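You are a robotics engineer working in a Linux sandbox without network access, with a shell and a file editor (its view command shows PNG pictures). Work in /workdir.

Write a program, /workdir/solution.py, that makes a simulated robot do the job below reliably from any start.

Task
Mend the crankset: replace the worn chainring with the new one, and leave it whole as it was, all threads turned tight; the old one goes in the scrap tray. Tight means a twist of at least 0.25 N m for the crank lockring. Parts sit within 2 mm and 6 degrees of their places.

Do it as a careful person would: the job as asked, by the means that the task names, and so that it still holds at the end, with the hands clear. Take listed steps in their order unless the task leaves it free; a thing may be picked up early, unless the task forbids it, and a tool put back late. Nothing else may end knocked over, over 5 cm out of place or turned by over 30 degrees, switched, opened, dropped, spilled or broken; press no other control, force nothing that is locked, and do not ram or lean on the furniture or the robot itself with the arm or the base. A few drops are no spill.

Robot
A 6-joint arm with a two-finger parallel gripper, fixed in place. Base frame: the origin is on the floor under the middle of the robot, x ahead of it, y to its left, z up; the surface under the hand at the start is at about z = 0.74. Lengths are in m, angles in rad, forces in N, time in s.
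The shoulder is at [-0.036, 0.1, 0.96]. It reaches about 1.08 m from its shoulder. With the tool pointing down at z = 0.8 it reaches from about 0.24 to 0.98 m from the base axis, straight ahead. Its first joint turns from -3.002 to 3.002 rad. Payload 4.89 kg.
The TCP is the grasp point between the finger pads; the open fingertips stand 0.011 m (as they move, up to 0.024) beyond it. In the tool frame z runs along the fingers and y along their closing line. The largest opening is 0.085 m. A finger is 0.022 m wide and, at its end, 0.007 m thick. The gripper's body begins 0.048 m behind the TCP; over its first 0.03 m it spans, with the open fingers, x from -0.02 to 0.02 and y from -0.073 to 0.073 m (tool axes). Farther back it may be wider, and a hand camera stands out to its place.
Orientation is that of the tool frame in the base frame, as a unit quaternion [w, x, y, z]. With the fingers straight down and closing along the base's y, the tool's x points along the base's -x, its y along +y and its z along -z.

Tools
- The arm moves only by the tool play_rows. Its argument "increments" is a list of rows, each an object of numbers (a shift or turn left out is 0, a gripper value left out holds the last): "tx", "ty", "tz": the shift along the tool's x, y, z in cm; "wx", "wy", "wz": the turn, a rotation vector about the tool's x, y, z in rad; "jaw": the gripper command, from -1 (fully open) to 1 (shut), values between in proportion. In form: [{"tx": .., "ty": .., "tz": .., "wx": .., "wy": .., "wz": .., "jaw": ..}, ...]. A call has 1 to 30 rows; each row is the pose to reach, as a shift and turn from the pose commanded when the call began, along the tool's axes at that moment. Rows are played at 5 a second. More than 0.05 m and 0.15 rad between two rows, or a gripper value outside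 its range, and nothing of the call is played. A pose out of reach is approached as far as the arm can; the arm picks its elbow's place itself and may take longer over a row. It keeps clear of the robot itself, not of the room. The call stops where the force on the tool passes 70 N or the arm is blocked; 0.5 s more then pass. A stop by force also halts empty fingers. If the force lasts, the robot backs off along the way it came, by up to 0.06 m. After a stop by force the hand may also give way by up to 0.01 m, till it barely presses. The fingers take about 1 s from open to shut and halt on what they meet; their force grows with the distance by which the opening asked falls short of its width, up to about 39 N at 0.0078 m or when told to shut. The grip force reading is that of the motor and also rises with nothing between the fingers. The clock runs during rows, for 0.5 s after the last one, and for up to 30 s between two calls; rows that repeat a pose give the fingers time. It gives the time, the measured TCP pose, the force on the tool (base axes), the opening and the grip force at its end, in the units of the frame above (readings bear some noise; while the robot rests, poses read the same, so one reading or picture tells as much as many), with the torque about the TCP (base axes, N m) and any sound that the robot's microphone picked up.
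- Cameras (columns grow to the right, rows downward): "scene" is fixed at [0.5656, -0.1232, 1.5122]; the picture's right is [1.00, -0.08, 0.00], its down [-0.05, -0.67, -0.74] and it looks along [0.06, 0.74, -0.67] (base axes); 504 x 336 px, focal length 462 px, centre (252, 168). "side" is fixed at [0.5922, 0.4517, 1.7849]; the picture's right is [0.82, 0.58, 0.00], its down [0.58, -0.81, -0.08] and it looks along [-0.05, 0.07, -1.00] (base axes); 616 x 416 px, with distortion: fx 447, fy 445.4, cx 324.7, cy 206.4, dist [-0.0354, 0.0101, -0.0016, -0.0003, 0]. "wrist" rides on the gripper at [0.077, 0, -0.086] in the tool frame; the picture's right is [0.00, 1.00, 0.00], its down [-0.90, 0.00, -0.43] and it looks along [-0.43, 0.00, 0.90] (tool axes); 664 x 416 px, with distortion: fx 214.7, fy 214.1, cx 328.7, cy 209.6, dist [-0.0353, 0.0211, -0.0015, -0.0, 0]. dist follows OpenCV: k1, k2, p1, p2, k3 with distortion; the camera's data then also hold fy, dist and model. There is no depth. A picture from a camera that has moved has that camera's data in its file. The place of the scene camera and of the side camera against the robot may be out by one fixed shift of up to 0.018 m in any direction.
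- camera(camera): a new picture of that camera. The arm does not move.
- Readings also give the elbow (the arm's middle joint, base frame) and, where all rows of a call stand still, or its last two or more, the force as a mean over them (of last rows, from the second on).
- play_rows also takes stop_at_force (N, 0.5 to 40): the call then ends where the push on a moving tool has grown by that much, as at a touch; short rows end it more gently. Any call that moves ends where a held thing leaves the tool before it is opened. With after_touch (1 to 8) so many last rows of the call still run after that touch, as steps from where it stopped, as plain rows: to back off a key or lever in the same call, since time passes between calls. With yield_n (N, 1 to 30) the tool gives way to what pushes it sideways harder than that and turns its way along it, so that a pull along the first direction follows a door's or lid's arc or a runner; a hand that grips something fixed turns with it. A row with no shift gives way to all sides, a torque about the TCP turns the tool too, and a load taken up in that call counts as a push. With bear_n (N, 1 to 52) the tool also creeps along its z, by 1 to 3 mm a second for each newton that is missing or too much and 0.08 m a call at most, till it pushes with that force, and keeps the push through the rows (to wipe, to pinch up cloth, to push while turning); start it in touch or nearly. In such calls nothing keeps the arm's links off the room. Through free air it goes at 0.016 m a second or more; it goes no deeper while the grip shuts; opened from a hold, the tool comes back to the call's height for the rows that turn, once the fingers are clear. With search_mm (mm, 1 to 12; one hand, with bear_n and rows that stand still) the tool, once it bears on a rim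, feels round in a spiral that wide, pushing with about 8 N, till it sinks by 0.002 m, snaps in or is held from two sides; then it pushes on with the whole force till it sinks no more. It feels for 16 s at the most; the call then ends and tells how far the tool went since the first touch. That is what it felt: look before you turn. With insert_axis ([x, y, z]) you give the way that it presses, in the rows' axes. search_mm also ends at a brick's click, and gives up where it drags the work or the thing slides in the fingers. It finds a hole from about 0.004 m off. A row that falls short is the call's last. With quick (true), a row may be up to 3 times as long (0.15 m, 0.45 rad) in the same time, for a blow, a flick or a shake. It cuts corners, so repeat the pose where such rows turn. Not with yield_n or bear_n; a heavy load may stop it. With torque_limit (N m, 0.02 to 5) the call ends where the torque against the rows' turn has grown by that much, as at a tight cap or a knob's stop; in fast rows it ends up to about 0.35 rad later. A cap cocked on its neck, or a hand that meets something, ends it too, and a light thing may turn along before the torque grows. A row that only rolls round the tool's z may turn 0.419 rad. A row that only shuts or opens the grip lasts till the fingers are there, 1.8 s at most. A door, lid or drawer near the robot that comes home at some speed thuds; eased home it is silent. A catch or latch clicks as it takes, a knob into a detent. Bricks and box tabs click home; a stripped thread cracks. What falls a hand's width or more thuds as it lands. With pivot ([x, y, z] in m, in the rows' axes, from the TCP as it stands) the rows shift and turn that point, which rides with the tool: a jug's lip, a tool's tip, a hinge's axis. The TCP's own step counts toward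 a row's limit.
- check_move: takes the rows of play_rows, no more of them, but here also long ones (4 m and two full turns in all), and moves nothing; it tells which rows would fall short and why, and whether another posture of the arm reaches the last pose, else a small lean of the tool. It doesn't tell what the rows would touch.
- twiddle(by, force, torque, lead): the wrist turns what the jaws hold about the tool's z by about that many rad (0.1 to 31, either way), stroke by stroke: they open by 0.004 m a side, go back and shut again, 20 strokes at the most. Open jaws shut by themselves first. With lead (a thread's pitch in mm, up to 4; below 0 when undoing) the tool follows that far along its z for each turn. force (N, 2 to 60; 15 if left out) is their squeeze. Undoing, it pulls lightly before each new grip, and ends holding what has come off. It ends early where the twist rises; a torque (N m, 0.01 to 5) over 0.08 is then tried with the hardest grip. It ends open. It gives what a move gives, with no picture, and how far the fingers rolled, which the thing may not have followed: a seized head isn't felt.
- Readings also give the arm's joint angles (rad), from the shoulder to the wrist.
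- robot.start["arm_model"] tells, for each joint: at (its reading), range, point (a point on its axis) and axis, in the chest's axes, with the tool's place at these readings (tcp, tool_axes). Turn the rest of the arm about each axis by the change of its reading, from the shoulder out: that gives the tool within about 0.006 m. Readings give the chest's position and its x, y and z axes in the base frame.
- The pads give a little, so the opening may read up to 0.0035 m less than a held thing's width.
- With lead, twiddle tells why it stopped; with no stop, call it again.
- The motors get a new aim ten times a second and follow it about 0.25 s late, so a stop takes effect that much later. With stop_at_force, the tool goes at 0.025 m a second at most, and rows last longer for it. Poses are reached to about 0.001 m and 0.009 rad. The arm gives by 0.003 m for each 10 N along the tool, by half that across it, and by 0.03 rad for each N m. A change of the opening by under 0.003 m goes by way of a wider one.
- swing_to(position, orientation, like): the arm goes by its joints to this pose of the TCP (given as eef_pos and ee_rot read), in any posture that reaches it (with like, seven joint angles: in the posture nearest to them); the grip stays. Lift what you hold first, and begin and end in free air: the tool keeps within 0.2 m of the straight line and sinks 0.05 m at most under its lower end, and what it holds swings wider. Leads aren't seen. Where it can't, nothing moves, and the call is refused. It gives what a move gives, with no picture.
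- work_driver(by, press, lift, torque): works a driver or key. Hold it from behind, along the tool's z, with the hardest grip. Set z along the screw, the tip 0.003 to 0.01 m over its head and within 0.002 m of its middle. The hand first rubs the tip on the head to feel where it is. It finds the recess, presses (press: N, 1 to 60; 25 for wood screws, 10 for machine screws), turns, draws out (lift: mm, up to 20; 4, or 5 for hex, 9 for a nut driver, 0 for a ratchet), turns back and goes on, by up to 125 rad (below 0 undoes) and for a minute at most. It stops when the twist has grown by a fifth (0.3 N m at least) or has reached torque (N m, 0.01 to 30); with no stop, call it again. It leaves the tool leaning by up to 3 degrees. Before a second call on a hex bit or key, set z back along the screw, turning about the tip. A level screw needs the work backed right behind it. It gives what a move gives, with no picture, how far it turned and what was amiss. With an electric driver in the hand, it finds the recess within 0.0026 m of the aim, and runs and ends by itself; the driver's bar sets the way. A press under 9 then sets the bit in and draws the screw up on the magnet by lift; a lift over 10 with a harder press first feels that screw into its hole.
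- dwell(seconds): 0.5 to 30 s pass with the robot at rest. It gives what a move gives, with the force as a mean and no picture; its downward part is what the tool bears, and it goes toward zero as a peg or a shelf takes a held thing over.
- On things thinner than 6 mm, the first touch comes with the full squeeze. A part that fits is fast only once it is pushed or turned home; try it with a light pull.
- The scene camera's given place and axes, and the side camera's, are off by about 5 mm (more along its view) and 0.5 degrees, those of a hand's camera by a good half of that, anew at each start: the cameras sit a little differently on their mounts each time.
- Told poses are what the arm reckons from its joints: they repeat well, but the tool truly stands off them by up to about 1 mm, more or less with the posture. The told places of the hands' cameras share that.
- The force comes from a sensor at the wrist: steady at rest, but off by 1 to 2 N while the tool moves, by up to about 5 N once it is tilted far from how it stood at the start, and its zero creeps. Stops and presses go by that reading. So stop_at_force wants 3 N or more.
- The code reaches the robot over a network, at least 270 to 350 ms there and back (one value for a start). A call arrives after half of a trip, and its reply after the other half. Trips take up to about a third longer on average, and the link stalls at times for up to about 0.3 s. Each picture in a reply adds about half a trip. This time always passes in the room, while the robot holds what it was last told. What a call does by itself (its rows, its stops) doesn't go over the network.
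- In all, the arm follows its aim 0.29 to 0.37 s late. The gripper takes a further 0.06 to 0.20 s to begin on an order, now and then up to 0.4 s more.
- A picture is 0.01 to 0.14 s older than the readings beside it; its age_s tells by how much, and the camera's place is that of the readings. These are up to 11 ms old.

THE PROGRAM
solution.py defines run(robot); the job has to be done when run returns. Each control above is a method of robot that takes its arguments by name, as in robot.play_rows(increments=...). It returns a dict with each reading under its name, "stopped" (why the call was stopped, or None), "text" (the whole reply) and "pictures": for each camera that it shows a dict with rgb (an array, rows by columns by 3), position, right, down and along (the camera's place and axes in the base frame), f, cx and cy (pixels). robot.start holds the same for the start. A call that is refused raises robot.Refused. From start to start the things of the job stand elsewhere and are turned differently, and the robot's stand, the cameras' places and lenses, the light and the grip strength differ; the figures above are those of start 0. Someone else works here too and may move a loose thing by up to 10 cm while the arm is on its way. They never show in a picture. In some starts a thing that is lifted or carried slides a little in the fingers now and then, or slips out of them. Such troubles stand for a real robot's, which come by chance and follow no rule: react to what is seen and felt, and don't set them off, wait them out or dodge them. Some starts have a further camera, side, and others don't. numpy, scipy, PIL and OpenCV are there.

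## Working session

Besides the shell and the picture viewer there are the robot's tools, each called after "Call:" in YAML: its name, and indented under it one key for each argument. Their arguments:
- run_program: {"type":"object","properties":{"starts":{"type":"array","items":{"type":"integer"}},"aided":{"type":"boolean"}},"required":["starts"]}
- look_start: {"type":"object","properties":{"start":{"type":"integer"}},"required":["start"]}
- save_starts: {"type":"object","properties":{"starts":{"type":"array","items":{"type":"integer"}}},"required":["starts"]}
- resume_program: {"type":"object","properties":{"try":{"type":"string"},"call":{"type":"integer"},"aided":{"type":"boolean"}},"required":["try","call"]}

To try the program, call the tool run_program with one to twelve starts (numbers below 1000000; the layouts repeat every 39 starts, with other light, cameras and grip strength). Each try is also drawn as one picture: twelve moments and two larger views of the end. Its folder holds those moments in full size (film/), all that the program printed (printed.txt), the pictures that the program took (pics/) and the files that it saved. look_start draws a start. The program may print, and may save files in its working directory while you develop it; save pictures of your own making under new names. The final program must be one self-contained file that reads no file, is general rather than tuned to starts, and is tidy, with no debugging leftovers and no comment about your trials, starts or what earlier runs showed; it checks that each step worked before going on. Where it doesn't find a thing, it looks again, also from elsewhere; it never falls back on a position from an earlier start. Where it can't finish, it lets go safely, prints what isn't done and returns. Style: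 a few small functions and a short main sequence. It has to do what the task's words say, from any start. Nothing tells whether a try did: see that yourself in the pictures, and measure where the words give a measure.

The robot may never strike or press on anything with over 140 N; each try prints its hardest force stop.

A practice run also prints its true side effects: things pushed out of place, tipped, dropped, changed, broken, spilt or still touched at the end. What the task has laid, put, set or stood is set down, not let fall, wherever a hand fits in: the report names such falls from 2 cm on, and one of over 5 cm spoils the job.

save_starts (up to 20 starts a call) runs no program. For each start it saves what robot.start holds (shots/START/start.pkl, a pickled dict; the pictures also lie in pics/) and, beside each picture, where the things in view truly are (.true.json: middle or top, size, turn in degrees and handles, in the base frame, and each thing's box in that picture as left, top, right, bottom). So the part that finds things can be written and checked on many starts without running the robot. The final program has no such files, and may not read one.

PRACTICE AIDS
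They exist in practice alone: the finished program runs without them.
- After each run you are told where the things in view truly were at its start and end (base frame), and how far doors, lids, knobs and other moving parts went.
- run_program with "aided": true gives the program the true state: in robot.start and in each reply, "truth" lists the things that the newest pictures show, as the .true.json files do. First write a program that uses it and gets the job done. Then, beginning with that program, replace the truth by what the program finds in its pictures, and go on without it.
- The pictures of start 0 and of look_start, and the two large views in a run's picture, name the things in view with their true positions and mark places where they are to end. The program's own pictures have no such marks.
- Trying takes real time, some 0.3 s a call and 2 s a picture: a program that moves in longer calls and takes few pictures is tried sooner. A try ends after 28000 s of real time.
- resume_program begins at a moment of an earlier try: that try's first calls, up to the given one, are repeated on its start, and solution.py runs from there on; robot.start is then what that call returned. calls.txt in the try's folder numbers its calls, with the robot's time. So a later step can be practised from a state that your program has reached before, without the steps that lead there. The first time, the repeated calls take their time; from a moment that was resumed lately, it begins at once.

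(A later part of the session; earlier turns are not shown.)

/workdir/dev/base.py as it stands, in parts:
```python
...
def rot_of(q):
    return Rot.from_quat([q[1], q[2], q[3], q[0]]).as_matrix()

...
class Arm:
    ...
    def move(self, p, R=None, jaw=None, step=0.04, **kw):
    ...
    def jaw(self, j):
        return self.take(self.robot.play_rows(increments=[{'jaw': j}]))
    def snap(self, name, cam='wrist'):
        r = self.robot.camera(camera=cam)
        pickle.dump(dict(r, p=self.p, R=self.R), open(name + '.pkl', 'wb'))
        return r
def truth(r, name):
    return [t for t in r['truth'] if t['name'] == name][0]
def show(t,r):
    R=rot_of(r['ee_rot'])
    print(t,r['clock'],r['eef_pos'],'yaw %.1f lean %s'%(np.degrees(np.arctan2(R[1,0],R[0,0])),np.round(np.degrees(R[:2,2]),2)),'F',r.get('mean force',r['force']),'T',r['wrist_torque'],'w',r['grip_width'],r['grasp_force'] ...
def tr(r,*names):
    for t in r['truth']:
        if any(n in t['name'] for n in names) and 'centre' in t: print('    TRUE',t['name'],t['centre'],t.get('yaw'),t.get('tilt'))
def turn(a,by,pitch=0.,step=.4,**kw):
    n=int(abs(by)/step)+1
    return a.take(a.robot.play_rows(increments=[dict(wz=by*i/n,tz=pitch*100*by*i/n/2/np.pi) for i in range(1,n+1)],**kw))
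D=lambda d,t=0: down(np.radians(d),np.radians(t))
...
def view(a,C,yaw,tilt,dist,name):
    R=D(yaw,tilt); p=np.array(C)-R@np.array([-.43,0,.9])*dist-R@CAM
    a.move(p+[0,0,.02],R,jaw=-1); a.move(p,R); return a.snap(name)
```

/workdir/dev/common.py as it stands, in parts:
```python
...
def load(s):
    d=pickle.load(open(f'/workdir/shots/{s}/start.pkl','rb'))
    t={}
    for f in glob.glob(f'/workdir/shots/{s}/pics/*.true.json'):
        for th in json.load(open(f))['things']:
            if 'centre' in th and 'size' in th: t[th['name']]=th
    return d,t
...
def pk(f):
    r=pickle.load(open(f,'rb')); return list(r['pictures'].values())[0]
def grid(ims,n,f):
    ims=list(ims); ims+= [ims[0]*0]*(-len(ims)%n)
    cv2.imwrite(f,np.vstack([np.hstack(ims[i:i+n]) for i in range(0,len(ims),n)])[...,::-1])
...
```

```bash
cd /workdir; head -32 runs/008_start0/printed.txt | cut -c1-200; tail -1 runs/008_start0/calls.txt
cat dev/base.py > solution.py; cat >> solution.py <<'E'
def run(robot):
    a=Arm(robot)
    for i in range(14):
        show('t',turn(a,.03))
    tr(a.snap('x'),'lock','new')
    for i in range(8):
        show('t',turn(a,.06))
        if a.r['wrist_torque'][2]>1.0: break
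    tr(a.snap('x'),'lock','new')
E
```

```text
ins 188.0 [0.58, 0.6223, 0.8151] yaw 140.0 lean [0.04 0.11] F [-0.5, 0.3, 0.7] T [-0.01, -0.03, -0.02] w 0.0596 37.6 j 1.407 stopped in row 4: the force on the tool changed by as much as was aske []
    TRUE new chainring [0.579, 0.623, 0.803] -42.0 1
open 189.9 [0.58, 0.6223, 0.8152] yaw 140.0 lean [0.19 0.18] F [-0.19, 0.23, 0.44] T [-0.01, -0.01, 0.02] w 0.0736 0.1 j 1.407  []
    TRUE new chainring [0.58, 0.623, 0.8] -45.0 0
grip 201.6 [0.6002, 0.4624, 0.7621] yaw -135.1 lean [-0.26  0.02] F [-0.21, -0.56, 0.59] T [0.1, -0.04, 0.01] w 0.0548 37.9 j -0.265  []
    TRUE crank lockring [0.58, 0.623, 0.822] 119.0 0
ins 212.7 [0.5794, 0.6223, 0.8285] yaw 25.0 lean [-0.09 -0.14] F [0.0, -0.2, 0.4] T [0.02, 0.05, 0.02] w 0.0548 37.9 j -2.868 stopped in row 9: the force on the tool changed by as much as was aske []
    TRUE crank lockring [0.58, 0.622, 0.81] 119.0 0
do 217.4 [0.5796, 0.6224, 0.8274] yaw 63.9 lean [-0.23 -0.28] F [0.2, 0.1, 2.8] T [0.0, 0.06, 0.06] w 0.0548 37.9 j 2.735  []
    TRUE new chainring [0.58, 0.623, 0.8] -45.0 0
    TRUE crank lockring [0.58, 0.622, 0.81] 158.0 0
open 219.4 [0.5796, 0.6222, 0.8264] yaw 64.4 lean [-0.23 -0.28] F [0.15, 0.19, 1.21] T [0.01, 0.02, 0.0] w 0.0688 0.0 j 2.728  []
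ret 223.2 [0.5801, 0.6224, 0.8264] yaw 25.4 lean [-0.06 -0.25] F [0.3, -0.2, 0.1] T [0.03, 0.05, 0.01] w 0.0688 0.0 j -2.876  []
down 224.3 [0.5788, 0.6226, 0.8273] yaw 24.6 lean [-0.2  -0.16] F [0.2, 0.1, -0.6] T [0.0, 0.03, 0.01] w 0.0688 0.1 j -2.862  []
grip 226.6 [0.579, 0.6224, 0.8275] yaw 24.7 lean [-0.17 -0.27] F [0.27, 0.0, 0.03] T [-0.01, 0.03, 0.01] w 0.0548 37.9 j -2.862  []
do 230.8 [0.5796, 0.6221, 0.8266] yaw 63.8 lean [ 0.16 -0.04] F [-1.6, -0.8, 4.5] T [-0.02, 0.01, 0.05] w 0.0548 37.4 j 2.738  []
    TRUE new chainring [0.58, 0.623, 0.8] -45.0 0
    TRUE crank lockring [0.58, 0.622, 0.809] -163.0 0
open 233.2 [0.5796, 0.6221, 0.8266] yaw 63.6 lean [ 0.22 -0.13] F [-0.17, -0.02, 0.09] T [0.01, -0.01, 0.01] w 0.0684 0.0 j 2.74  []
ret 236.9 [0.5797, 0.6226, 0.8254] yaw 25.0 lean [ 0.02 -0.11] F [-0.5, 0.1, 0.4] T [-0.01, -0.06, 0.01] w 0.0684 0.1 j -2.868  []
down 238.0 [0.5795, 0.6214, 0.8268] yaw 24.7 lean [0. 0.] F [-0.3, 0.2, -0.2] T [-0.01, -0.03, 0.0] w 0.0684 0.1 j -2.864  []
grip 240.4 [0.5791, 0.6222, 0.8274] yaw 24.7 lean [-0.02  0.11] F [-0.48, 0.63, 1.13] T [-0.04, 0.0, 0.01] w 0.0545 37.9 j -2.864  []
do 244.5 [0.5792, 0.6221, 0.8264] yaw 63.8 lean [0. 0.] F [-1.8, -0.8, 5.9] T [-0.02, -0.02, 0.05] w 0.0545 38.0 j 2.737  []
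    TRUE new chainring [0.58, 0.623, 0.8] -45.0 0
    TRUE crank lockring [0.58, 0.622, 0.808] -123.0 0
open 247.5 [0.5793, 0.6221, 0.8263] yaw 63.8 lean [0. 0.] F [0.12, 0.21, 0.01] T [0.0, 0.05, 0.01] w 0.0684 0.0 j 2.737  []
ret 251.2 [0.5797, 0.6221, 0.8234] yaw 25.1 lean [ 0.05 -0.22] F [0.1, 0.0, 0.3] T [0.01, 0.01, 0.02] w 0.0684 0.1 j -2.868  []
down 252.3 [0.5796, 0.6218, 0.8272] yaw 24.7 lean [-0.07  0.34] F [-0.3, -0.3, -0.3] T [0.05, -0.03, 0.01] w 0.0684 0.1 j -2.866  []
grip 254.9 [0.5795, 0.6222, 0.8277] yaw 24.7 lean [-0.1   0.45] F [0.01, -0.18, -0.09] T [0.33, 0.24, -0.03] w 0.0548 38.3 j -2.866  []
do 259.1 [0.5795, 0.6223, 0.8267] yaw 63.9 lean [0.13 0.22] F [-0.8, -0.2, 4.1] T [0.01, 0.02, 0.05] w 0.0548 38.5 j 2.735  []
    TRUE new chainring [0.58, 0.623, 0.8] -45.0 0
    TRUE crank lockring [0.58, 0.622, 0.807] -84.0 0
148 273.1 s dwell
```

Call:
resume_program:
  try: "008_start0"
  call: 148
  aided: true

```text
start 0: the program ran to its end; ended at 299 s after 24 calls; force stops 0; side effects: cr lock is still touched; picture: runs/009_start0/film.png
truly, at the start (base frame, m): new chainring middle [0.822, 0.39, 0.789], turned -30.0 degrees; crank lockring middle [0.58, 0.622, 0.806], turned -45.0 degrees; worn chainring middle [0.58, 0.622, 0.8], turned -45.0 degrees; scrap tray top [0.431, 0.757, 0.744], turned -45.0 degrees; scrap tray middle [0.431, 0.757, 0.755], turned -45.0 degrees
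truly, at the end (base frame, m): new chainring middle [0.58, 0.623, 0.8], turned -45.0 degrees; crank lockring middle [0.58, 0.622, 0.806], turned 87.0 degrees; worn chainring middle [0.431, 0.757, 0.746], turned -45.0 degrees; scrap tray top [0.431, 0.757, 0.744], turned -45.0 degrees; scrap tray middle [0.431, 0.757, 0.755], turned -45.0 degrees; ring stand middle [0.822, 0.39, 0.767], turned -30.0 degrees
0.183  []
t 278.8 [0.5798, 0.6225, 0.8272] yaw -151.9 lean [0.31 0.19] F [0.2, -0.5, 0.6] T [0.05, 0.02, 0.53] w 0.0548 39.0 j 0.22  []
t 279.9 [0.5798, 0.6224, 0.8272] yaw -153.8 lean [0.2  0.16] F [0.5, -0.3, 0.1] T [0.03, 0.07, 0.46] w 0.0548 39.0 j 0.251  []
t 281.0 [0.5797, 0.6224, 0.8272] yaw -155.6 lean [0.34 0.07] F [-0.5, -0.6, -0.2] T [0.15, 0.0, 0.25] w 0.0548 39.2 j 0.284  []
t 282.2 [0.5797, 0.6224, 0.8272] yaw -157.3 lean [0.34 0.07] F [-0.4, -0.3, -0.2] T [0.02, -0.05, 0.31] w 0.0548 38.6 j 0.314  []
t 283.3 [0.5796, 0.6224, 0.8272] yaw -159.0 lean [0.34 0.06] F [0.2, -0.3, 0.1] T [-0.06, -0.01, 0.36] w 0.0545 38.5 j 0.344  []
t 284.4 [0.5796, 0.6223, 0.8272] yaw -160.7 lean [0.32 0.17] F [-0.3, -0.5, 0.0] T [0.0, -0.06, 0.42] w 0.0545 38.7 j 0.37  []
t 285.5 [0.5795, 0.6223, 0.8271] yaw -161.9 lean [0.34 0.05] F [0.0, -0.1, 0.0] T [0.07, -0.01, 0.54] w 0.0548 38.1 j 0.394  []
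t 286.7 [0.5801, 0.6225, 0.8271] yaw -163.8 lean [0.21 0.15] F [-0.1, 0.5, -0.1] T [-0.05, -0.04, 0.65] w 0.0548 37.9 j 0.426  []
t 287.8 [0.58, 0.6225, 0.8271] yaw -165.3 lean [0.21 0.14] F [-0.1, -1.1, 0.6] T [0.05, 0.06, 0.71] w 0.0548 38.6 j 0.454  []
t 289.1 [0.58, 0.6224, 0.8271] yaw -167.6 lean [0.22 0.14] F [0.4, -0.1, 0.1] T [0.02, 0.08, 0.5] w 0.0548 37.3 j 0.492  []
    TRUE new chainring [0.58, 0.623, 0.8] -45.0 0
    TRUE crank lockring [0.58, 0.622, 0.806] 87.0 0
t 290.7 [0.5799, 0.6224, 0.827] yaw -171.1 lean [0.22 0.13] F [0.1, -0.2, 0.2] T [0.01, 0.02, 0.3] w 0.0548 38.8 j 0.555  []
t 291.8 [0.5798, 0.6224, 0.827] yaw -174.2 lean [0.22 0.13] F [0.2, -1.0, 0.0] T [0.14, 0.03, 0.5] w 0.0545 37.9 j 0.609  []
t 292.9 [0.5798, 0.6224, 0.827] yaw -177.5 lean [0.23 0.01] F [-0.1, -0.8, 0.4] T [0.21, 0.07, 0.6] w 0.0548 38.8 j 0.667  []
t 294.2 [0.5797, 0.6224, 0.827] yaw 179.3 lean [ 0.23 -0.  ] F [0.1, -0.1, 0.0] T [0.0, 0.01, 0.6] w 0.0548 37.7 j 0.723  []
t 295.3 [0.5797, 0.6224, 0.827] yaw 175.3 lean [ 0.23 -0.01] F [0.6, -0.2, 0.2] T [0.04, 0.1, 0.45] w 0.0548 39.0 j 0.791  []
t 296.5 [0.5797, 0.6224, 0.827] yaw 171.6 lean [ 0.23 -0.02] F [0.0, -0.3, 0.0] T [0.0, 0.01, 0.33] w 0.0548 38.6 j 0.857  []
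t 297.6 [0.5796, 0.6224, 0.8269] yaw 168.5 lean [0.24 0.09] F [-0.1, -1.0, -0.1] T [0.14, 0.01, 0.47] w 0.0545 37.9 j 0.911  []
t 298.9 [0.5795, 0.6224, 0.827] yaw 165.2 lean [ 0.23 -0.03] F [-1.3, -0.9, -0.3] T [0.21, -0.12, 0.62] w 0.0548 37.6 j 0.969  []
    TRUE new chainring [0.58, 0.623, 0.8] -45.0 0
    TRUE crank lockring [0.58, 0.622, 0.806] 87.0 0
```

```bash
cd /workdir; head -5 runs/009_start0/printed.txt
cat dev/base.py > solution.py; cat >> solution.py <<'E'
def run(robot):
    a=Arm(robot)
    def sweep(s,n,lim=9):
        o=[]
        for i in range(n):
            o.append(turn(a,s)['wrist_torque'][2])
            if o[-1]>lim: break
        print(s,o,a.r['joint angles'][-1]); tr(a.snap('x'),'lock')
    def regrip(): a.jaw(-.6); a.jaw(1)
    regrip(); sweep(-.015,14)
    sweep(.015,30,.15); regrip(); sweep(-.015,14)
    sweep(.015,30,.3); regrip(); sweep(-.015,14)
    sweep(.015,40,.5); regrip(); sweep(-.015,30)
E
```

```text
t 274.2 [0.5799, 0.6226, 0.8273] yaw -144.9 lean [0.44 0.14] F [-0.2, -0.8, 0.4] T [-0.04, -0.12, 0.53] w 0.0545 38.4 j 0.098  []
t 275.4 [0.5799, 0.6226, 0.8273] yaw -146.6 lean [0.44 0.13] F [0.4, -0.2, -0.1] T [-0.08, -0.02, 0.62] w 0.0548 38.9 j 0.127  []
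t 276.5 [0.5799, 0.6225, 0.8272] yaw -148.3 lean [0.44 0.13] F [-0.2, -0.1, 0.0] T [-0.12, -0.13, 0.66] w 0.0548 38.9 j 0.155  []
t 277.7 [0.5798, 0.6225, 0.8272] yaw -149.7 lean [0.3 0.2] F [0.0, -0.1, 0.6] T [-0.12, -0.08, 0.71] w 0.0548 38.8 j 0.183  []
t 278.8 [0.5798, 0.6225, 0.8272] yaw -151.9 lean [0.31 0.19] F [0.2, -0.5, 0.6] T [0.05, 0.02, 0.53] w 0.0548 39.0 j 0.22  []
```

Call:
resume_program:
  try: "008_start0"
  call: 148
  aided: true

```text
start 0: the program ran to its end; ended at 383 s after 93 calls; force stops 0; side effects: cr lock is still touched; picture: runs/010_start0/film.png
truly, at the start (base frame, m): new chainring middle [0.822, 0.39, 0.789], turned -30.0 degrees; crank lockring middle [0.58, 0.622, 0.806], turned -45.0 degrees; worn chainring middle [0.58, 0.622, 0.8], turned -45.0 degrees; scrap tray top [0.431, 0.757, 0.744], turned -45.0 degrees; scrap tray middle [0.431, 0.757, 0.755], turned -45.0 degrees
truly, at the end (base frame, m): new chainring middle [0.58, 0.623, 0.8], turned -45.0 degrees; crank lockring middle [0.58, 0.622, 0.806], turned 91.0 degrees; worn chainring middle [0.431, 0.757, 0.746], turned -45.0 degrees; scrap tray top [0.431, 0.757, 0.744], turned -45.0 degrees; scrap tray middle [0.431, 0.757, 0.755], turned -45.0 degrees; ring stand middle [0.822, 0.39, 0.767], turned -30.0 degrees
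-0.015 [-0.29, -0.42, -0.51, -0.52, -0.6, -0.45, -0.67, -0.51, -0.48, -0.32, -0.42, -0.42, -0.25, -0.27] -0.115
    TRUE crank lockring [0.58, 0.622, 0.806] 88.0 0
0.015 [0.16] -0.122
    TRUE crank lockring [0.58, 0.622, 0.806] 88.0 0
-0.015 [-0.25, -0.3, -0.35, -0.45, -0.42, -0.55, -0.57, -0.55, -0.59, -0.67, -0.69, -0.58, -0.43, -0.53] -0.305
    TRUE crank lockring [0.58, 0.622, 0.806] 89.0 0
0.015 [0.09, 0.42] -0.305
    TRUE crank lockring [0.58, 0.622, 0.806] 89.0 0
-0.015 [-0.34, -0.42, -0.5, -0.45, -0.42, -0.27, -0.23, -0.28, -0.27, -0.33, -0.32, -0.4, -0.37, -0.39] -0.487
    TRUE crank lockring [0.58, 0.622, 0.806] 90.0 0
0.015 [0.38, 0.45, 0.53] -0.469
    TRUE crank lockring [0.58, 0.622, 0.806] 90.0 0
-0.015 [-0.1, -0.43, -0.45, -0.54, -0.5, -0.6, -0.54, -0.71, -0.52, -0.47, -0.42, -0.37, -0.43, -0.26, -0.29, -0.29, -0.18, -0.44, -0.49, -0.49, -0.56, -0.53, -0.51, -0.57, -0.56, -0.6, -0.57, -0.49, -0.44, -0.41] -0.892
    TRUE crank lockring [0.58, 0.622, 0.806] 91.0 0
```

```bash
cd /workdir/dev; python3 -c "
from common import *
from base import rot_of
np.set_printoptions(precision=4,suppress=True,linewidth=200)
for s in range(40):
    d,t=load(s); m=d['arm_model']; ax=np.array(m['point'][0][:2])
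    N=np.array(t['new chainring']['centre'][:2]); L=np.array(t['crank lockring']['centre'][:2])
    T=[th for th in json.load(open(f'../shots/{s}/pics/000_scene.true.json'))['things'] if 'top' in th][0]
    u=np.array([1,-1])/2**.5; v=np.array([1,1])/2**.5
    w=d['pictures']['wrist']; R=rot_of(d['ee_rot'])
    print(s,ax,'rN %.3f rL %.3f rT %.3f'%(np.linalg.norm(N-ax),np.linalg.norm(L-ax),np.linalg.norm(T['top'][:2]-ax)),'N %.3f %.3f'%((N-L)@u,(N-L)@v),'T %.3f %.3f'%((T['top'][:2]-L)@u,(T['top'][:2]-L)@v),R.T@(w['position']-d['eef_pos']),R.T@w['along'],w['cx'],w['cy'])
"
```

```text
0 [0.06 0.  ] rN 0.856 rL 0.811 rT 0.843 N 0.335 0.007 T -0.201 -0.010 [ 0.0761 -0.     -0.0864] [-0.4308 -0.0002  0.9024] 328.7 209.6
1 [0.06 0.  ] rN 0.891 rL 0.761 rT 0.795 N 0.236 0.119 T -0.199 -0.010 [ 0.0761 -0.0004 -0.0866] [-0.4308 -0.0002  0.9024] 328.7 209.6
2 [0.06 0.  ] rN 0.778 rL 0.837 rT 0.903 N 0.320 -0.035 T -0.201 -0.010 [ 0.0774  0.     -0.0868] [-0.43   -0.0005  0.9029] 328.7 209.6
3 [0.06 0.  ] rN 0.616 rL 0.718 rT 0.768 N 0.330 -0.128 T -0.200 -0.011 [ 0.077   0.0003 -0.0866] [-0.4317  0.0013  0.9021] 328.7 209.6
4 [0.06 0.  ] rN 0.637 rL 0.789 rT 0.858 N 0.259 -0.122 T -0.199 -0.010 [ 0.076   0.0001 -0.087 ] [-0.4311  0.001   0.9023] 328.7 209.6
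5 [0.06 0.  ] rN 0.939 rL 0.866 rT 0.906 N 0.273 0.069 T -0.200 -0.011 [ 0.0758  0.0001 -0.0868] [-0.4299 -0.0001  0.9028] 328.7 209.6
6 [0.06 0.  ] rN 0.657 rL 0.789 rT 0.858 N 0.274 -0.103 T -0.199 -0.010 [ 0.0766 -0.0004 -0.0866] [-0.4308 -0.002   0.9024] 328.7 209.6
7 [0.06 0.  ] rN 0.881 rL 0.811 rT 0.843 N 0.281 0.049 T -0.201 -0.010 [ 0.0761  0.0005 -0.0871] [-0.4293  0.0028  0.9032] 328.7 209.6
8 [0.06 0.  ] rN 0.693 rL 0.837 rT 0.903 N 0.222 -0.115 T -0.201 -0.010 [ 0.0762  0.0004 -0.0868] [-0.4301  0.0013  0.9027] 328.7 209.6
9 [0.06 0.  ] rN 0.694 rL 0.826 rT 0.880 N 0.269 -0.120 T -0.199 -0.010 [ 0.0768  0.001  -0.0869] [-0.4298  0.0001  0.9029] 328.7 209.6
10 [0.06 0.  ] rN 0.840 rL 0.817 rT 0.860 N 0.347 0.002 T -0.199 -0.010 [ 0.0762  0.0002 -0.0867] [-0.4306  0.0011  0.9025] 328.7 209.6
11 [0.06 0.  ] rN 0.779 rL 0.761 rT 0.795 N 0.329 -0.022 T -0.199 -0.010 [ 0.0758  0.0003 -0.0866] [-0.4311 -0.0009  0.9023] 328.7 209.6
12 [0.06 0.  ] rN 0.820 rL 0.866 rT 0.906 N 0.301 -0.058 T -0.200 -0.011 [ 0.0771  0.     -0.0871] [-0.4304  0.0019  0.9026] 328.7 209.6
13 [0.06 0.  ] rN 0.755 rL 0.837 rT 0.903 N 0.332 -0.060 T -0.201 -0.010 [ 0.0767  0.0006 -0.0867] [-0.4296 -0.0002  0.903 ] 328.7 209.6
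14 [0.06 0.  ] rN 0.690 rL 0.761 rT 0.795 N 0.329 -0.117 T -0.199 -0.010 [ 0.0768 -0.0003 -0.0867] [-0.4295  0.0004  0.9031] 328.7 209.6
15 [0.06 0.  ] rN 0.612 rL 0.718 rT 0.768 N 0.257 -0.111 T -0.200 -0.011 [ 0.0762 -0.0002 -0.0868] [-0.4306 -0.001   0.9026] 328.7 209.6
16 [0.06 0.  ] rN 0.866 rL 0.861 rT 0.890 N 0.316 -0.026 T -0.200 -0.011 [ 0.0765 -0.0008 -0.0868] [-0.4307 -0.0017  0.9025] 328.7 209.6
17 [0.06 0.  ] rN 0.814 rL 0.838 rT 0.903 N 0.323 0.001 T -0.199 -0.010 [ 0.0769  0.0002 -0.0865] [-0.4307 -0.001   0.9024] 328.7 209.6
18 [0.06 0.  ] rN 0.888 rL 0.758 rT 0.780 N 0.290 0.089 T -0.200 -0.011 [ 0.0763  0.0008 -0.0869] [-0.4319 -0.0008  0.9019] 328.7 209.6
19 [0.06 0.  ] rN 0.768 rL 0.728 rT 0.791 N 0.347 0.040 T -0.200 -0.009 [ 0.0757 -0.0007 -0.0869] [-0.4298 -0.002   0.903 ] 328.7 209.6
20 [0.06 0.  ] rN 0.695 rL 0.826 rT 0.880 N 0.231 -0.115 T -0.199 -0.010 [ 0.0766 -0.0006 -0.0864] [-0.43   -0.0005  0.9028] 328.7 209.6
21 [0.06 0.  ] rN 0.734 rL 0.761 rT 0.795 N 0.317 -0.065 T -0.199 -0.010 [ 0.076  -0.0006 -0.0865] [-0.4307  0.0014  0.9025] 328.7 209.6
22 [0.06 0.  ] rN 0.954 rL 0.861 rT 0.890 N 0.339 0.059 T -0.199 -0.010 [ 0.0763  0.0006 -0.0868] [-0.4293 -0.0011  0.9032] 328.7 209.6
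23 [0.06 0.  ] rN 0.730 rL 0.777 rT 0.835 N 0.287 -0.037 T -0.200 -0.011 [ 0.0766 -0.0008 -0.0868] [-0.4293  0.0019  0.9032] 328.7 209.6
24 [0.06 0.  ] rN 0.753 rL 0.874 rT 0.926 N 0.322 -0.119 T -0.200 -0.009 [ 0.0762 -0.0008 -0.0868] [-0.4291  0.      0.9032] 328.7 209.6
25 [0.06 0.  ] rN 0.654 rL 0.712 rT 0.749 N 0.309 -0.098 T -0.199 -0.010 [ 0.0763 -0.0007 -0.087 ] [-0.4302 -0.0001  0.9027] 328.7 209.6
26 [0.06 0.  ] rN 0.695 rL 0.837 rT 0.903 N 0.223 -0.112 T -0.201 -0.010 [ 0.0758 -0.0001 -0.0867] [-0.4293  0.0012  0.9031] 328.7 209.6
27 [0.06 0.  ] rN 0.852 rL 0.761 rT 0.795 N 0.314 0.059 T -0.199 -0.010 [ 0.0766  0.0004 -0.0871] [-0.4288  0.0011  0.9034] 328.7 209.6
28 [0.06 0.  ] rN 0.879 rL 0.758 rT 0.780 N 0.313 0.072 T -0.200 -0.011 [ 0.0755  0.0004 -0.0867] [-0.4308  0.0003  0.9023] 328.7 209.6
29 [0.06 0.  ] rN 0.887 rL 0.826 rT 0.880 N 0.268 0.074 T -0.199 -0.010 [ 0.0762 -0.001  -0.0871] [-0.4287 -0.0019  0.9035] 328.7 209.6
30 [0.06 0.  ] rN 0.785 rL 0.817 rT 0.860 N 0.308 -0.045 T -0.199 -0.010 [ 0.0769 -0.0006 -0.0868] [-0.4293  0.002   0.9031] 328.7 209.6
31 [0.06 0.  ] rN 0.753 rL 0.858 rT 0.877 N 0.160 -0.117 T -0.201 -0.010 [ 0.0765  0.0004 -0.0868] [-0.4307  0.0011  0.9024] 328.7 209.6
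32 [0.06 0.  ] rN 0.729 rL 0.817 rT 0.860 N 0.274 -0.095 T -0.199 -0.010 [ 0.0762  0.0005 -0.0865] [-0.4287 -0.0019  0.9035] 328.7 209.6
33 [0.06 0.  ] rN 0.910 rL 0.861 rT 0.890 N 0.344 0.011 T -0.199 -0.010 [ 0.0766  0.0004 -0.087 ] [-0.431   0.0015  0.9024] 328.7 209.6
34 [0.06 0.  ] rN 0.856 rL 0.761 rT 0.795 N 0.311 0.065 T -0.199 -0.010 [ 0.077   0.0001 -0.0868] [-0.4303 -0.0001  0.9027] 328.7 209.6
35 [0.06 0.  ] rN 0.761 rL 0.777 rT 0.835 N 0.328 -0.013 T -0.200 -0.011 [ 0.0759  0.0002 -0.0868] [-0.4311  0.0014  0.9023] 328.7 209.6
36 [0.06 0.  ] rN 0.782 rL 0.838 rT 0.903 N 0.310 -0.030 T -0.199 -0.010 [ 0.0765 -0.0007 -0.0869] [-0.4281  0.0008  0.9038] 328.7 209.6
37 [0.06 0.  ] rN 0.837 rL 0.858 rT 0.877 N 0.341 -0.083 T -0.201 -0.010 [ 0.077   0.0004 -0.0866] [-0.4315 -0.001   0.9021] 328.7 209.6
38 [0.06 0.  ] rN 0.858 rL 0.811 rT 0.843 N 0.290 0.023 T -0.201 -0.010 [ 0.077   0.0001 -0.0868] [-0.4289 -0.0008  0.9033] 328.7 209.6
39 [0.06 0.  ] rN 0.856 rL 0.811 rT 0.843 N 0.336 0.006 T -0.201 -0.010 [ 0.077   0.0002 -0.0869] [-0.4285 -0.0007  0.9035] 328.7 209.6
```

```bash
cd /workdir; cat dev/base.py > solution.py; cat >> solution.py <<'E'
def run(robot):
    a=Arm(robot)
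    L=np.array(truth(robot.start,'worn chainring')['centre']); N=np.array(truth(robot.start,'new chainring')['centre']); T=np.array(truth(robot.start,'scrap tray')['top'])
    a.move(L+[-.03,-.03,.12],D(225))
    r=robot.check_move(increments=[dict(tx=-5),dict(tx=-50)]); print({k:v for k,v in r.items() if k!='truth'})
    r=robot.check_move(increments=[dict(tx=5)]); print({k:v for k,v in r.items() if k!='truth'})
    view(a,L,225,0,.22,'Lfar')
    for k,(yaw,tilt,dist) in enumerate(((225,0,.14),(225,-20,.15),(135,0,.14),(135,22,.15),(70,0,.14),(170,0,.14),(315,22,.15),(315,0,.14),(380,0,.14))):
        view(a,L,yaw,tilt,dist,f'L{k}')
    a.move(L+[-.03,-.03,.1],D(300))
    view(a,T,225,-10,.24,'T')
    a.move(L+[-.03,-.03,.1],D(225))
    view(a,N,210,-15,.22,'Nfar'); view(a,N,210,-15,.15,'N0'); view(a,N,250,-15,.15,'N1')
E
```

```text
(no output)
```

Call:
run_program:
  starts: [0,1,2,4,7,8,22,24]
  aided: true

```text
start 0: the program ran to its end; ended at 64 s after 47 calls; force stops 0; side effects: none; picture: runs/011_start0/film.png
truly, at the start (base frame, m): new chainring middle [0.822, 0.39, 0.789], turned -30.0 degrees; crank lockring middle [0.58, 0.622, 0.806], turned -45.0 degrees; worn chainring middle [0.58, 0.622, 0.8], turned -45.0 degrees; scrap tray top [0.431, 0.757, 0.744], turned -45.0 degrees; scrap tray middle [0.431, 0.757, 0.755], turned -45.0 degrees
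truly, at the end (base frame, m): new chainring middle [0.822, 0.39, 0.789], turned -30.0 degrees; crank lockring middle [0.58, 0.622, 0.806], turned -45.0 degrees; worn chainring middle [0.58, 0.622, 0.8], turned -45.0 degrees; scrap tray top [0.431, 0.757, 0.744], turned -45.0 degrees; ring stand middle [0.822, 0.39, 0.767], turned -30.0 degrees
{'stopped': None, 'text': 'would fall short: row 2 (row 2: joint 3 at its end (1 is at the shoulder); short by 0.365 m and 0.0 rad; no clear posture reaches the last pose from here)', 'would fall short': 'row 2 (row 2: joint 3 at its end (1 is at the shoulder); short by 0.365 m and 0.0 rad; no clear posture reaches the last pose from here)', 'pictures': {}}
{'stopped': None, 'text': 'every row is in reach', 'every row is in reach': '', 'pictures': {}}

start 1: the program ran to its end; ended at 70 s after 47 calls; force stops 0; side effects: none; picture: runs/011_start1/film.png
truly, at the start (base frame, m): new chainring middle [0.795, 0.504, 0.789], turned -49.0 degrees; crank lockring middle [0.544, 0.587, 0.806], turned -45.0 degrees; worn chainring middle [0.544, 0.587, 0.8], turned -45.0 degrees; scrap tray top [0.396, 0.721, 0.744], turned -45.0 degrees
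truly, at the end (base frame, m): new chainring middle [0.795, 0.504, 0.789], turned -49.0 degrees; crank lockring middle [0.544, 0.587, 0.806], turned -45.0 degrees; worn chainring middle [0.544, 0.587, 0.8], turned -45.0 degrees; scrap tray top [0.396, 0.721, 0.744], turned -45.0 degrees; ring stand middle [0.795, 0.504, 0.767], turned -49.0 degrees
{'stopped': None, 'text': 'would fall short: row 2 (row 2: joint 3 at its end (1 is at the shoulder); short by 0.316 m and 0.0 rad; no clear posture reaches the last pose from here)', 'would fall short': 'row 2 (row 2: joint 3 at its end (1 is at the shoulder); short by 0.316 m and 0.0 rad; no clear posture reaches the last pose from here)', 'pictures': {}}
{'stopped': None, 'text': 'every row is in reach', 'every row is in reach': '', 'pictures': {}}

start 2: the program ran to its end; ended at 72 s after 47 calls; force stops 0; side effects: none; picture: runs/011_start2/film.png
truly, at the start (base frame, m): new chainring middle [0.675, 0.477, 0.789], turned -64.0 degrees; crank lockring middle [0.474, 0.728, 0.806], turned -45.0 degrees; worn chainring middle [0.474, 0.728, 0.8], turned -45.0 degrees; scrap tray top [0.325, 0.863, 0.744], turned -45.0 degrees
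truly, at the end (base frame, m): new chainring middle [0.675, 0.477, 0.789], turned -64.0 degrees; crank lockring middle [0.474, 0.728, 0.806], turned -45.0 degrees; worn chainring middle [0.474, 0.728, 0.8], turned -45.0 degrees; scrap tray top [0.325, 0.863, 0.744], turned -45.0 degrees; ring stand middle [0.675, 0.477, 0.767], turned -64.0 degrees
{'stopped': None, 'text': 'would fall short: row 2 (row 2: joint 3 at its end (1 is at the shoulder); short by 0.39 m and 0.0 rad; no clear posture reaches the last pose from here)', 'would fall short': 'row 2 (row 2: joint 3 at its end (1 is at the shoulder); short by 0.39 m and 0.0 rad; no clear posture reaches the last pose from here)', 'pictures': {}}
{'stopped': None, 'text': 'every row is in reach', 'every row is in reach': '', 'pictures': {}}

start 4: the program ran to its end; ended at 63 s after 47 calls; force stops 0; side effects: none; picture: runs/011_start4/film.png
truly, at the start (base frame, m): new chainring middle [0.535, 0.424, 0.789], turned -39.0 degrees; crank lockring middle [0.438, 0.693, 0.806], turned -45.0 degrees; worn chainring middle [0.438, 0.693, 0.8], turned -45.0 degrees; scrap tray top [0.29, 0.827, 0.744], turned -45.0 degrees; scrap tray middle [0.29, 0.827, 0.755], turned -45.0 degrees
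truly, at the end (base frame, m): new chainring middle [0.535, 0.424, 0.789], turned -39.0 degrees; crank lockring middle [0.438, 0.693, 0.806], turned -45.0 degrees; worn chainring middle [0.438, 0.693, 0.8], turned -45.0 degrees; scrap tray top [0.29, 0.827, 0.744], turned -45.0 degrees; ring stand middle [0.535, 0.424, 0.767], turned -39.0 degrees
{'stopped': None, 'text': 'would fall short: row 2 (row 2: joint 3 at its end (1 is at the shoulder); short by 0.34 m and 0.0 rad; no clear posture reaches the last pose from here)', 'would fall short': 'row 2 (row 2: joint 3 at its end (1 is at the shoulder); short by 0.34 m and 0.0 rad; no clear posture reaches the last pose from here)', 'pictures': {}}
{'stopped': None, 'text': 'every row is in reach', 'every row is in reach': '', 'pictures': {}}

start 7: the program ran to its end; ended at 66 s after 47 calls; force stops 0; side effects: none; picture: runs/011_start7/film.png
truly, at the start (base frame, m): new chainring middle [0.813, 0.458, 0.789], turned -37.0 degrees; crank lockring middle [0.58, 0.622, 0.806], turned -45.0 degrees; worn chainring middle [0.58, 0.622, 0.8], turned -45.0 degrees; scrap tray top [0.431, 0.757, 0.744], turned -45.0 degrees
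truly, at the end (base frame, m): new chainring middle [0.813, 0.458, 0.789], turned -37.0 degrees; crank lockring middle [0.58, 0.622, 0.806], turned -45.0 degrees; worn chainring middle [0.58, 0.622, 0.8], turned -45.0 degrees; scrap tray top [0.431, 0.757, 0.744], turned -45.0 degrees; ring stand middle [0.813, 0.458, 0.767], turned -37.0 degrees
{'stopped': None, 'text': 'would fall short: row 2 (row 2: joint 3 at its end (1 is at the shoulder); short by 0.366 m and 0.0 rad; no clear posture reaches the last pose from here)', 'would fall short': 'row 2 (row 2: joint 3 at its end (1 is at the shoulder); short by 0.366 m and 0.0 rad; no clear posture reaches the last pose from here)', 'pictures': {}}
{'stopped': None, 'text': 'every row is in reach', 'every row is in reach': '', 'pictures': {}}

start 8: the program ran to its end; ended at 69 s after 47 calls; force stops 0; side effects: none; picture: runs/011_start8/film.png
truly, at the start (base frame, m): new chainring middle [0.55, 0.49, 0.789], turned -49.0 degrees; crank lockring middle [0.474, 0.728, 0.806], turned -45.0 degrees; worn chainring middle [0.474, 0.728, 0.8], turned -45.0 degrees; scrap tray top [0.325, 0.863, 0.744], turned -45.0 degrees
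truly, at the end (base frame, m): new chainring middle [0.55, 0.49, 0.789], turned -49.0 degrees; crank lockring middle [0.474, 0.728, 0.806], turned -45.0 degrees; worn chainring middle [0.474, 0.728, 0.8], turned -45.0 degrees; scrap tray top [0.325, 0.863, 0.744], turned -45.0 degrees; ring stand middle [0.55, 0.49, 0.767], turned -49.0 degrees; scrap tray middle [0.325, 0.863, 0.755], turned -45.0 degrees
{'stopped': None, 'text': 'would fall short: row 2 (row 2: joint 3 at its end (1 is at the shoulder); short by 0.39 m and 0.0 rad; no clear posture reaches the last pose from here)', 'would fall short': 'row 2 (row 2: joint 3 at its end (1 is at the shoulder); short by 0.39 m and 0.0 rad; no clear posture reaches the last pose from here)', 'pictures': {}}
{'stopped': None, 'text': 'every row is in reach', 'every row is in reach': '', 'pictures': {}}

start 22: the program ran to its end; ended at 67 s after 47 calls; force stops 0; side effects: none; picture: runs/011_start22/film.png
truly, at the start (base frame, m): new chainring middle [0.896, 0.46, 0.789], turned -75.0 degrees; crank lockring middle [0.615, 0.658, 0.806], turned -45.0 degrees; worn chainring middle [0.615, 0.658, 0.8], turned -45.0 degrees; scrap tray top [0.467, 0.792, 0.744], turned -45.0 degrees; left catch middle [0.69, -0.181, 1.078], turned to 0.1 degrees (shut 0.0, open 70.0)
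truly, at the end (base frame, m): new chainring middle [0.896, 0.46, 0.789], turned -75.0 degrees; crank lockring middle [0.615, 0.658, 0.806], turned -45.0 degrees; worn chainring middle [0.615, 0.658, 0.8], turned -45.0 degrees; scrap tray top [0.467, 0.792, 0.744], turned -45.0 degrees; ring stand middle [0.896, 0.46, 0.767], turned -75.0 degrees
truly, parts that move: left catch turns from 0 (shut) to 70 (open) degrees: 0.1 at the start, 0.1 to 0.1 on the way, 0.1 at the end
{'stopped': None, 'text': 'would fall short: row 2 (row 2: joint 3 at its end (1 is at the shoulder); short by 0.415 m and 0.0 rad; no clear posture reaches the last pose from here)', 'would fall short': 'row 2 (row 2: joint 3 at its end (1 is at the shoulder); short by 0.415 m and 0.0 rad; no clear posture reaches the last pose from here)', 'pictures': {}}
{'stopped': None, 'text': 'every row is in reach', 'every row is in reach': '', 'pictures': {}}

start 24: the program ran to its end; ended at 69 s after 47 calls; force stops 0; side effects: none; picture: runs/011_start24/film.png
truly, at the start (base frame, m): new chainring middle [0.688, 0.416, 0.789], turned -17.0 degrees; crank lockring middle [0.544, 0.728, 0.806], turned -45.0 degrees; worn chainring middle [0.544, 0.728, 0.8], turned -45.0 degrees; scrap tray top [0.396, 0.863, 0.744], turned -45.0 degrees; left catch middle [0.62, -0.111, 1.078], turned to 0.1 degrees (shut 0.0, open 70.0); ring stand middle [0.688, 0.416, 0.767], turned -17.0 degrees
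truly, at the end (base frame, m): new chainring middle [0.688, 0.416, 0.789], turned -17.0 degrees; crank lockring middle [0.544, 0.728, 0.806], turned -45.0 degrees; worn chainring middle [0.544, 0.728, 0.8], turned -45.0 degrees; scrap tray top [0.396, 0.863, 0.744], turned -45.0 degrees; ring stand middle [0.688, 0.416, 0.767], turned -17.0 degrees
truly, parts that move: left catch turns from 0 (shut) to 70 (open) degrees: 0.1 at the start, 0.1 to 0.1 on the way, 0.1 at the end
{'stopped': None, 'text': 'would fall short: row 2 (row 2: joint 3 at its end (1 is at the shoulder); short by 0.429 m and 0.0 rad; no clear posture reaches the last pose from here)', 'would fall short': 'row 2 (row 2: joint 3 at its end (1 is at the shoulder); short by 0.429 m and 0.0 rad; no clear posture reaches the last pose from here)', 'pictures': {}}
{'stopped': None, 'text': 'every row is in reach', 'every row is in reach': '', 'pictures': {}}
```

```bash
cd /workdir/dev; python3 -c "
from common import *
np.set_printoptions(precision=2,suppress=True,linewidth=200)
from scipy.spatial.transform import Rotation as Rot
M=np.array([[0,1,0],[-.9028,0,-.43],[-.43,0,.9028]]).T
for s in (0,7):
  for k in range(9):
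    r=pickle.load(open(f'../runs/011_start{s}/L{k}.pkl','rb')); w=r['pictures']['wrist']
    C=np.array([w['right'],w['down'],w['along']]).T
    print(s,k,1000*r['R'].T@(w['position']-r['p']),np.degrees(Rot.from_matrix(r['R'].T@C@M.T).as_rotvec()))
print(list(r))
S=(0,1,2,4,7,8,22,24)
grid([pk(f'../runs/011_start{s}/{n}.pkl')['rgb'][60:340,140:520] for j in (0,4) for n in ('L0','T','N0') for s in S[j:j+4]],4,'a.png')
"
```

```text
0 0 [ 76.69  -0.28 -86.52] [ 0.07  0.07 -0.03]
0 1 [ 76.54  -0.21 -86.12] [-0.08  0.   -0.07]
0 2 [ 76.83   0.65 -86.28] [ 0.04 -0.12 -0.07]
0 3 [ 76.02   0.6  -86.69] [ 0.15 -0.07 -0.05]
0 4 [ 77.36   0.92 -86.13] [ 0.04 -0.08 -0.17]
0 5 [ 76.22   0.33 -86.58] [-0.01 -0.05 -0.15]
0 6 [ 77.31  -0.68 -86.12] [ 0.01 -0.02 -0.13]
0 7 [ 77.18  -0.31 -86.41] [ 0.    0.04 -0.07]
0 8 [ 77.87   0.21 -86.3 ] [-0.08 -0.01 -0.08]
7 0 [ 75.83   0.65 -86.88] [ 0.17 -0.08 -0.21]
7 1 [ 75.57   0.41 -86.66] [-0.1  -0.06 -0.1 ]
7 2 [ 76.77   0.88 -86.18] [-0.07  0.04 -0.05]
7 3 [ 76.61   0.64 -86.65] [-0.04  0.   -0.09]
7 4 [ 76.86   0.42 -86.76] [-0.02  0.06 -0.12]
7 5 [ 76.3    0.56 -86.54] [-0.07  0.06 -0.06]
7 6 [ 75.87  -0.41 -87.15] [ 0.14 -0.07 -0.05]
7 7 [ 76.08  -0.51 -86.94] [ 0.08 -0.1  -0.09]
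7 8 [ 76.46  -0.34 -86.57] [ 0.04 -0.04 -0.12]
['stopped', 'text', 'taken', 'truth', 'pictures', 'p', 'R']
```

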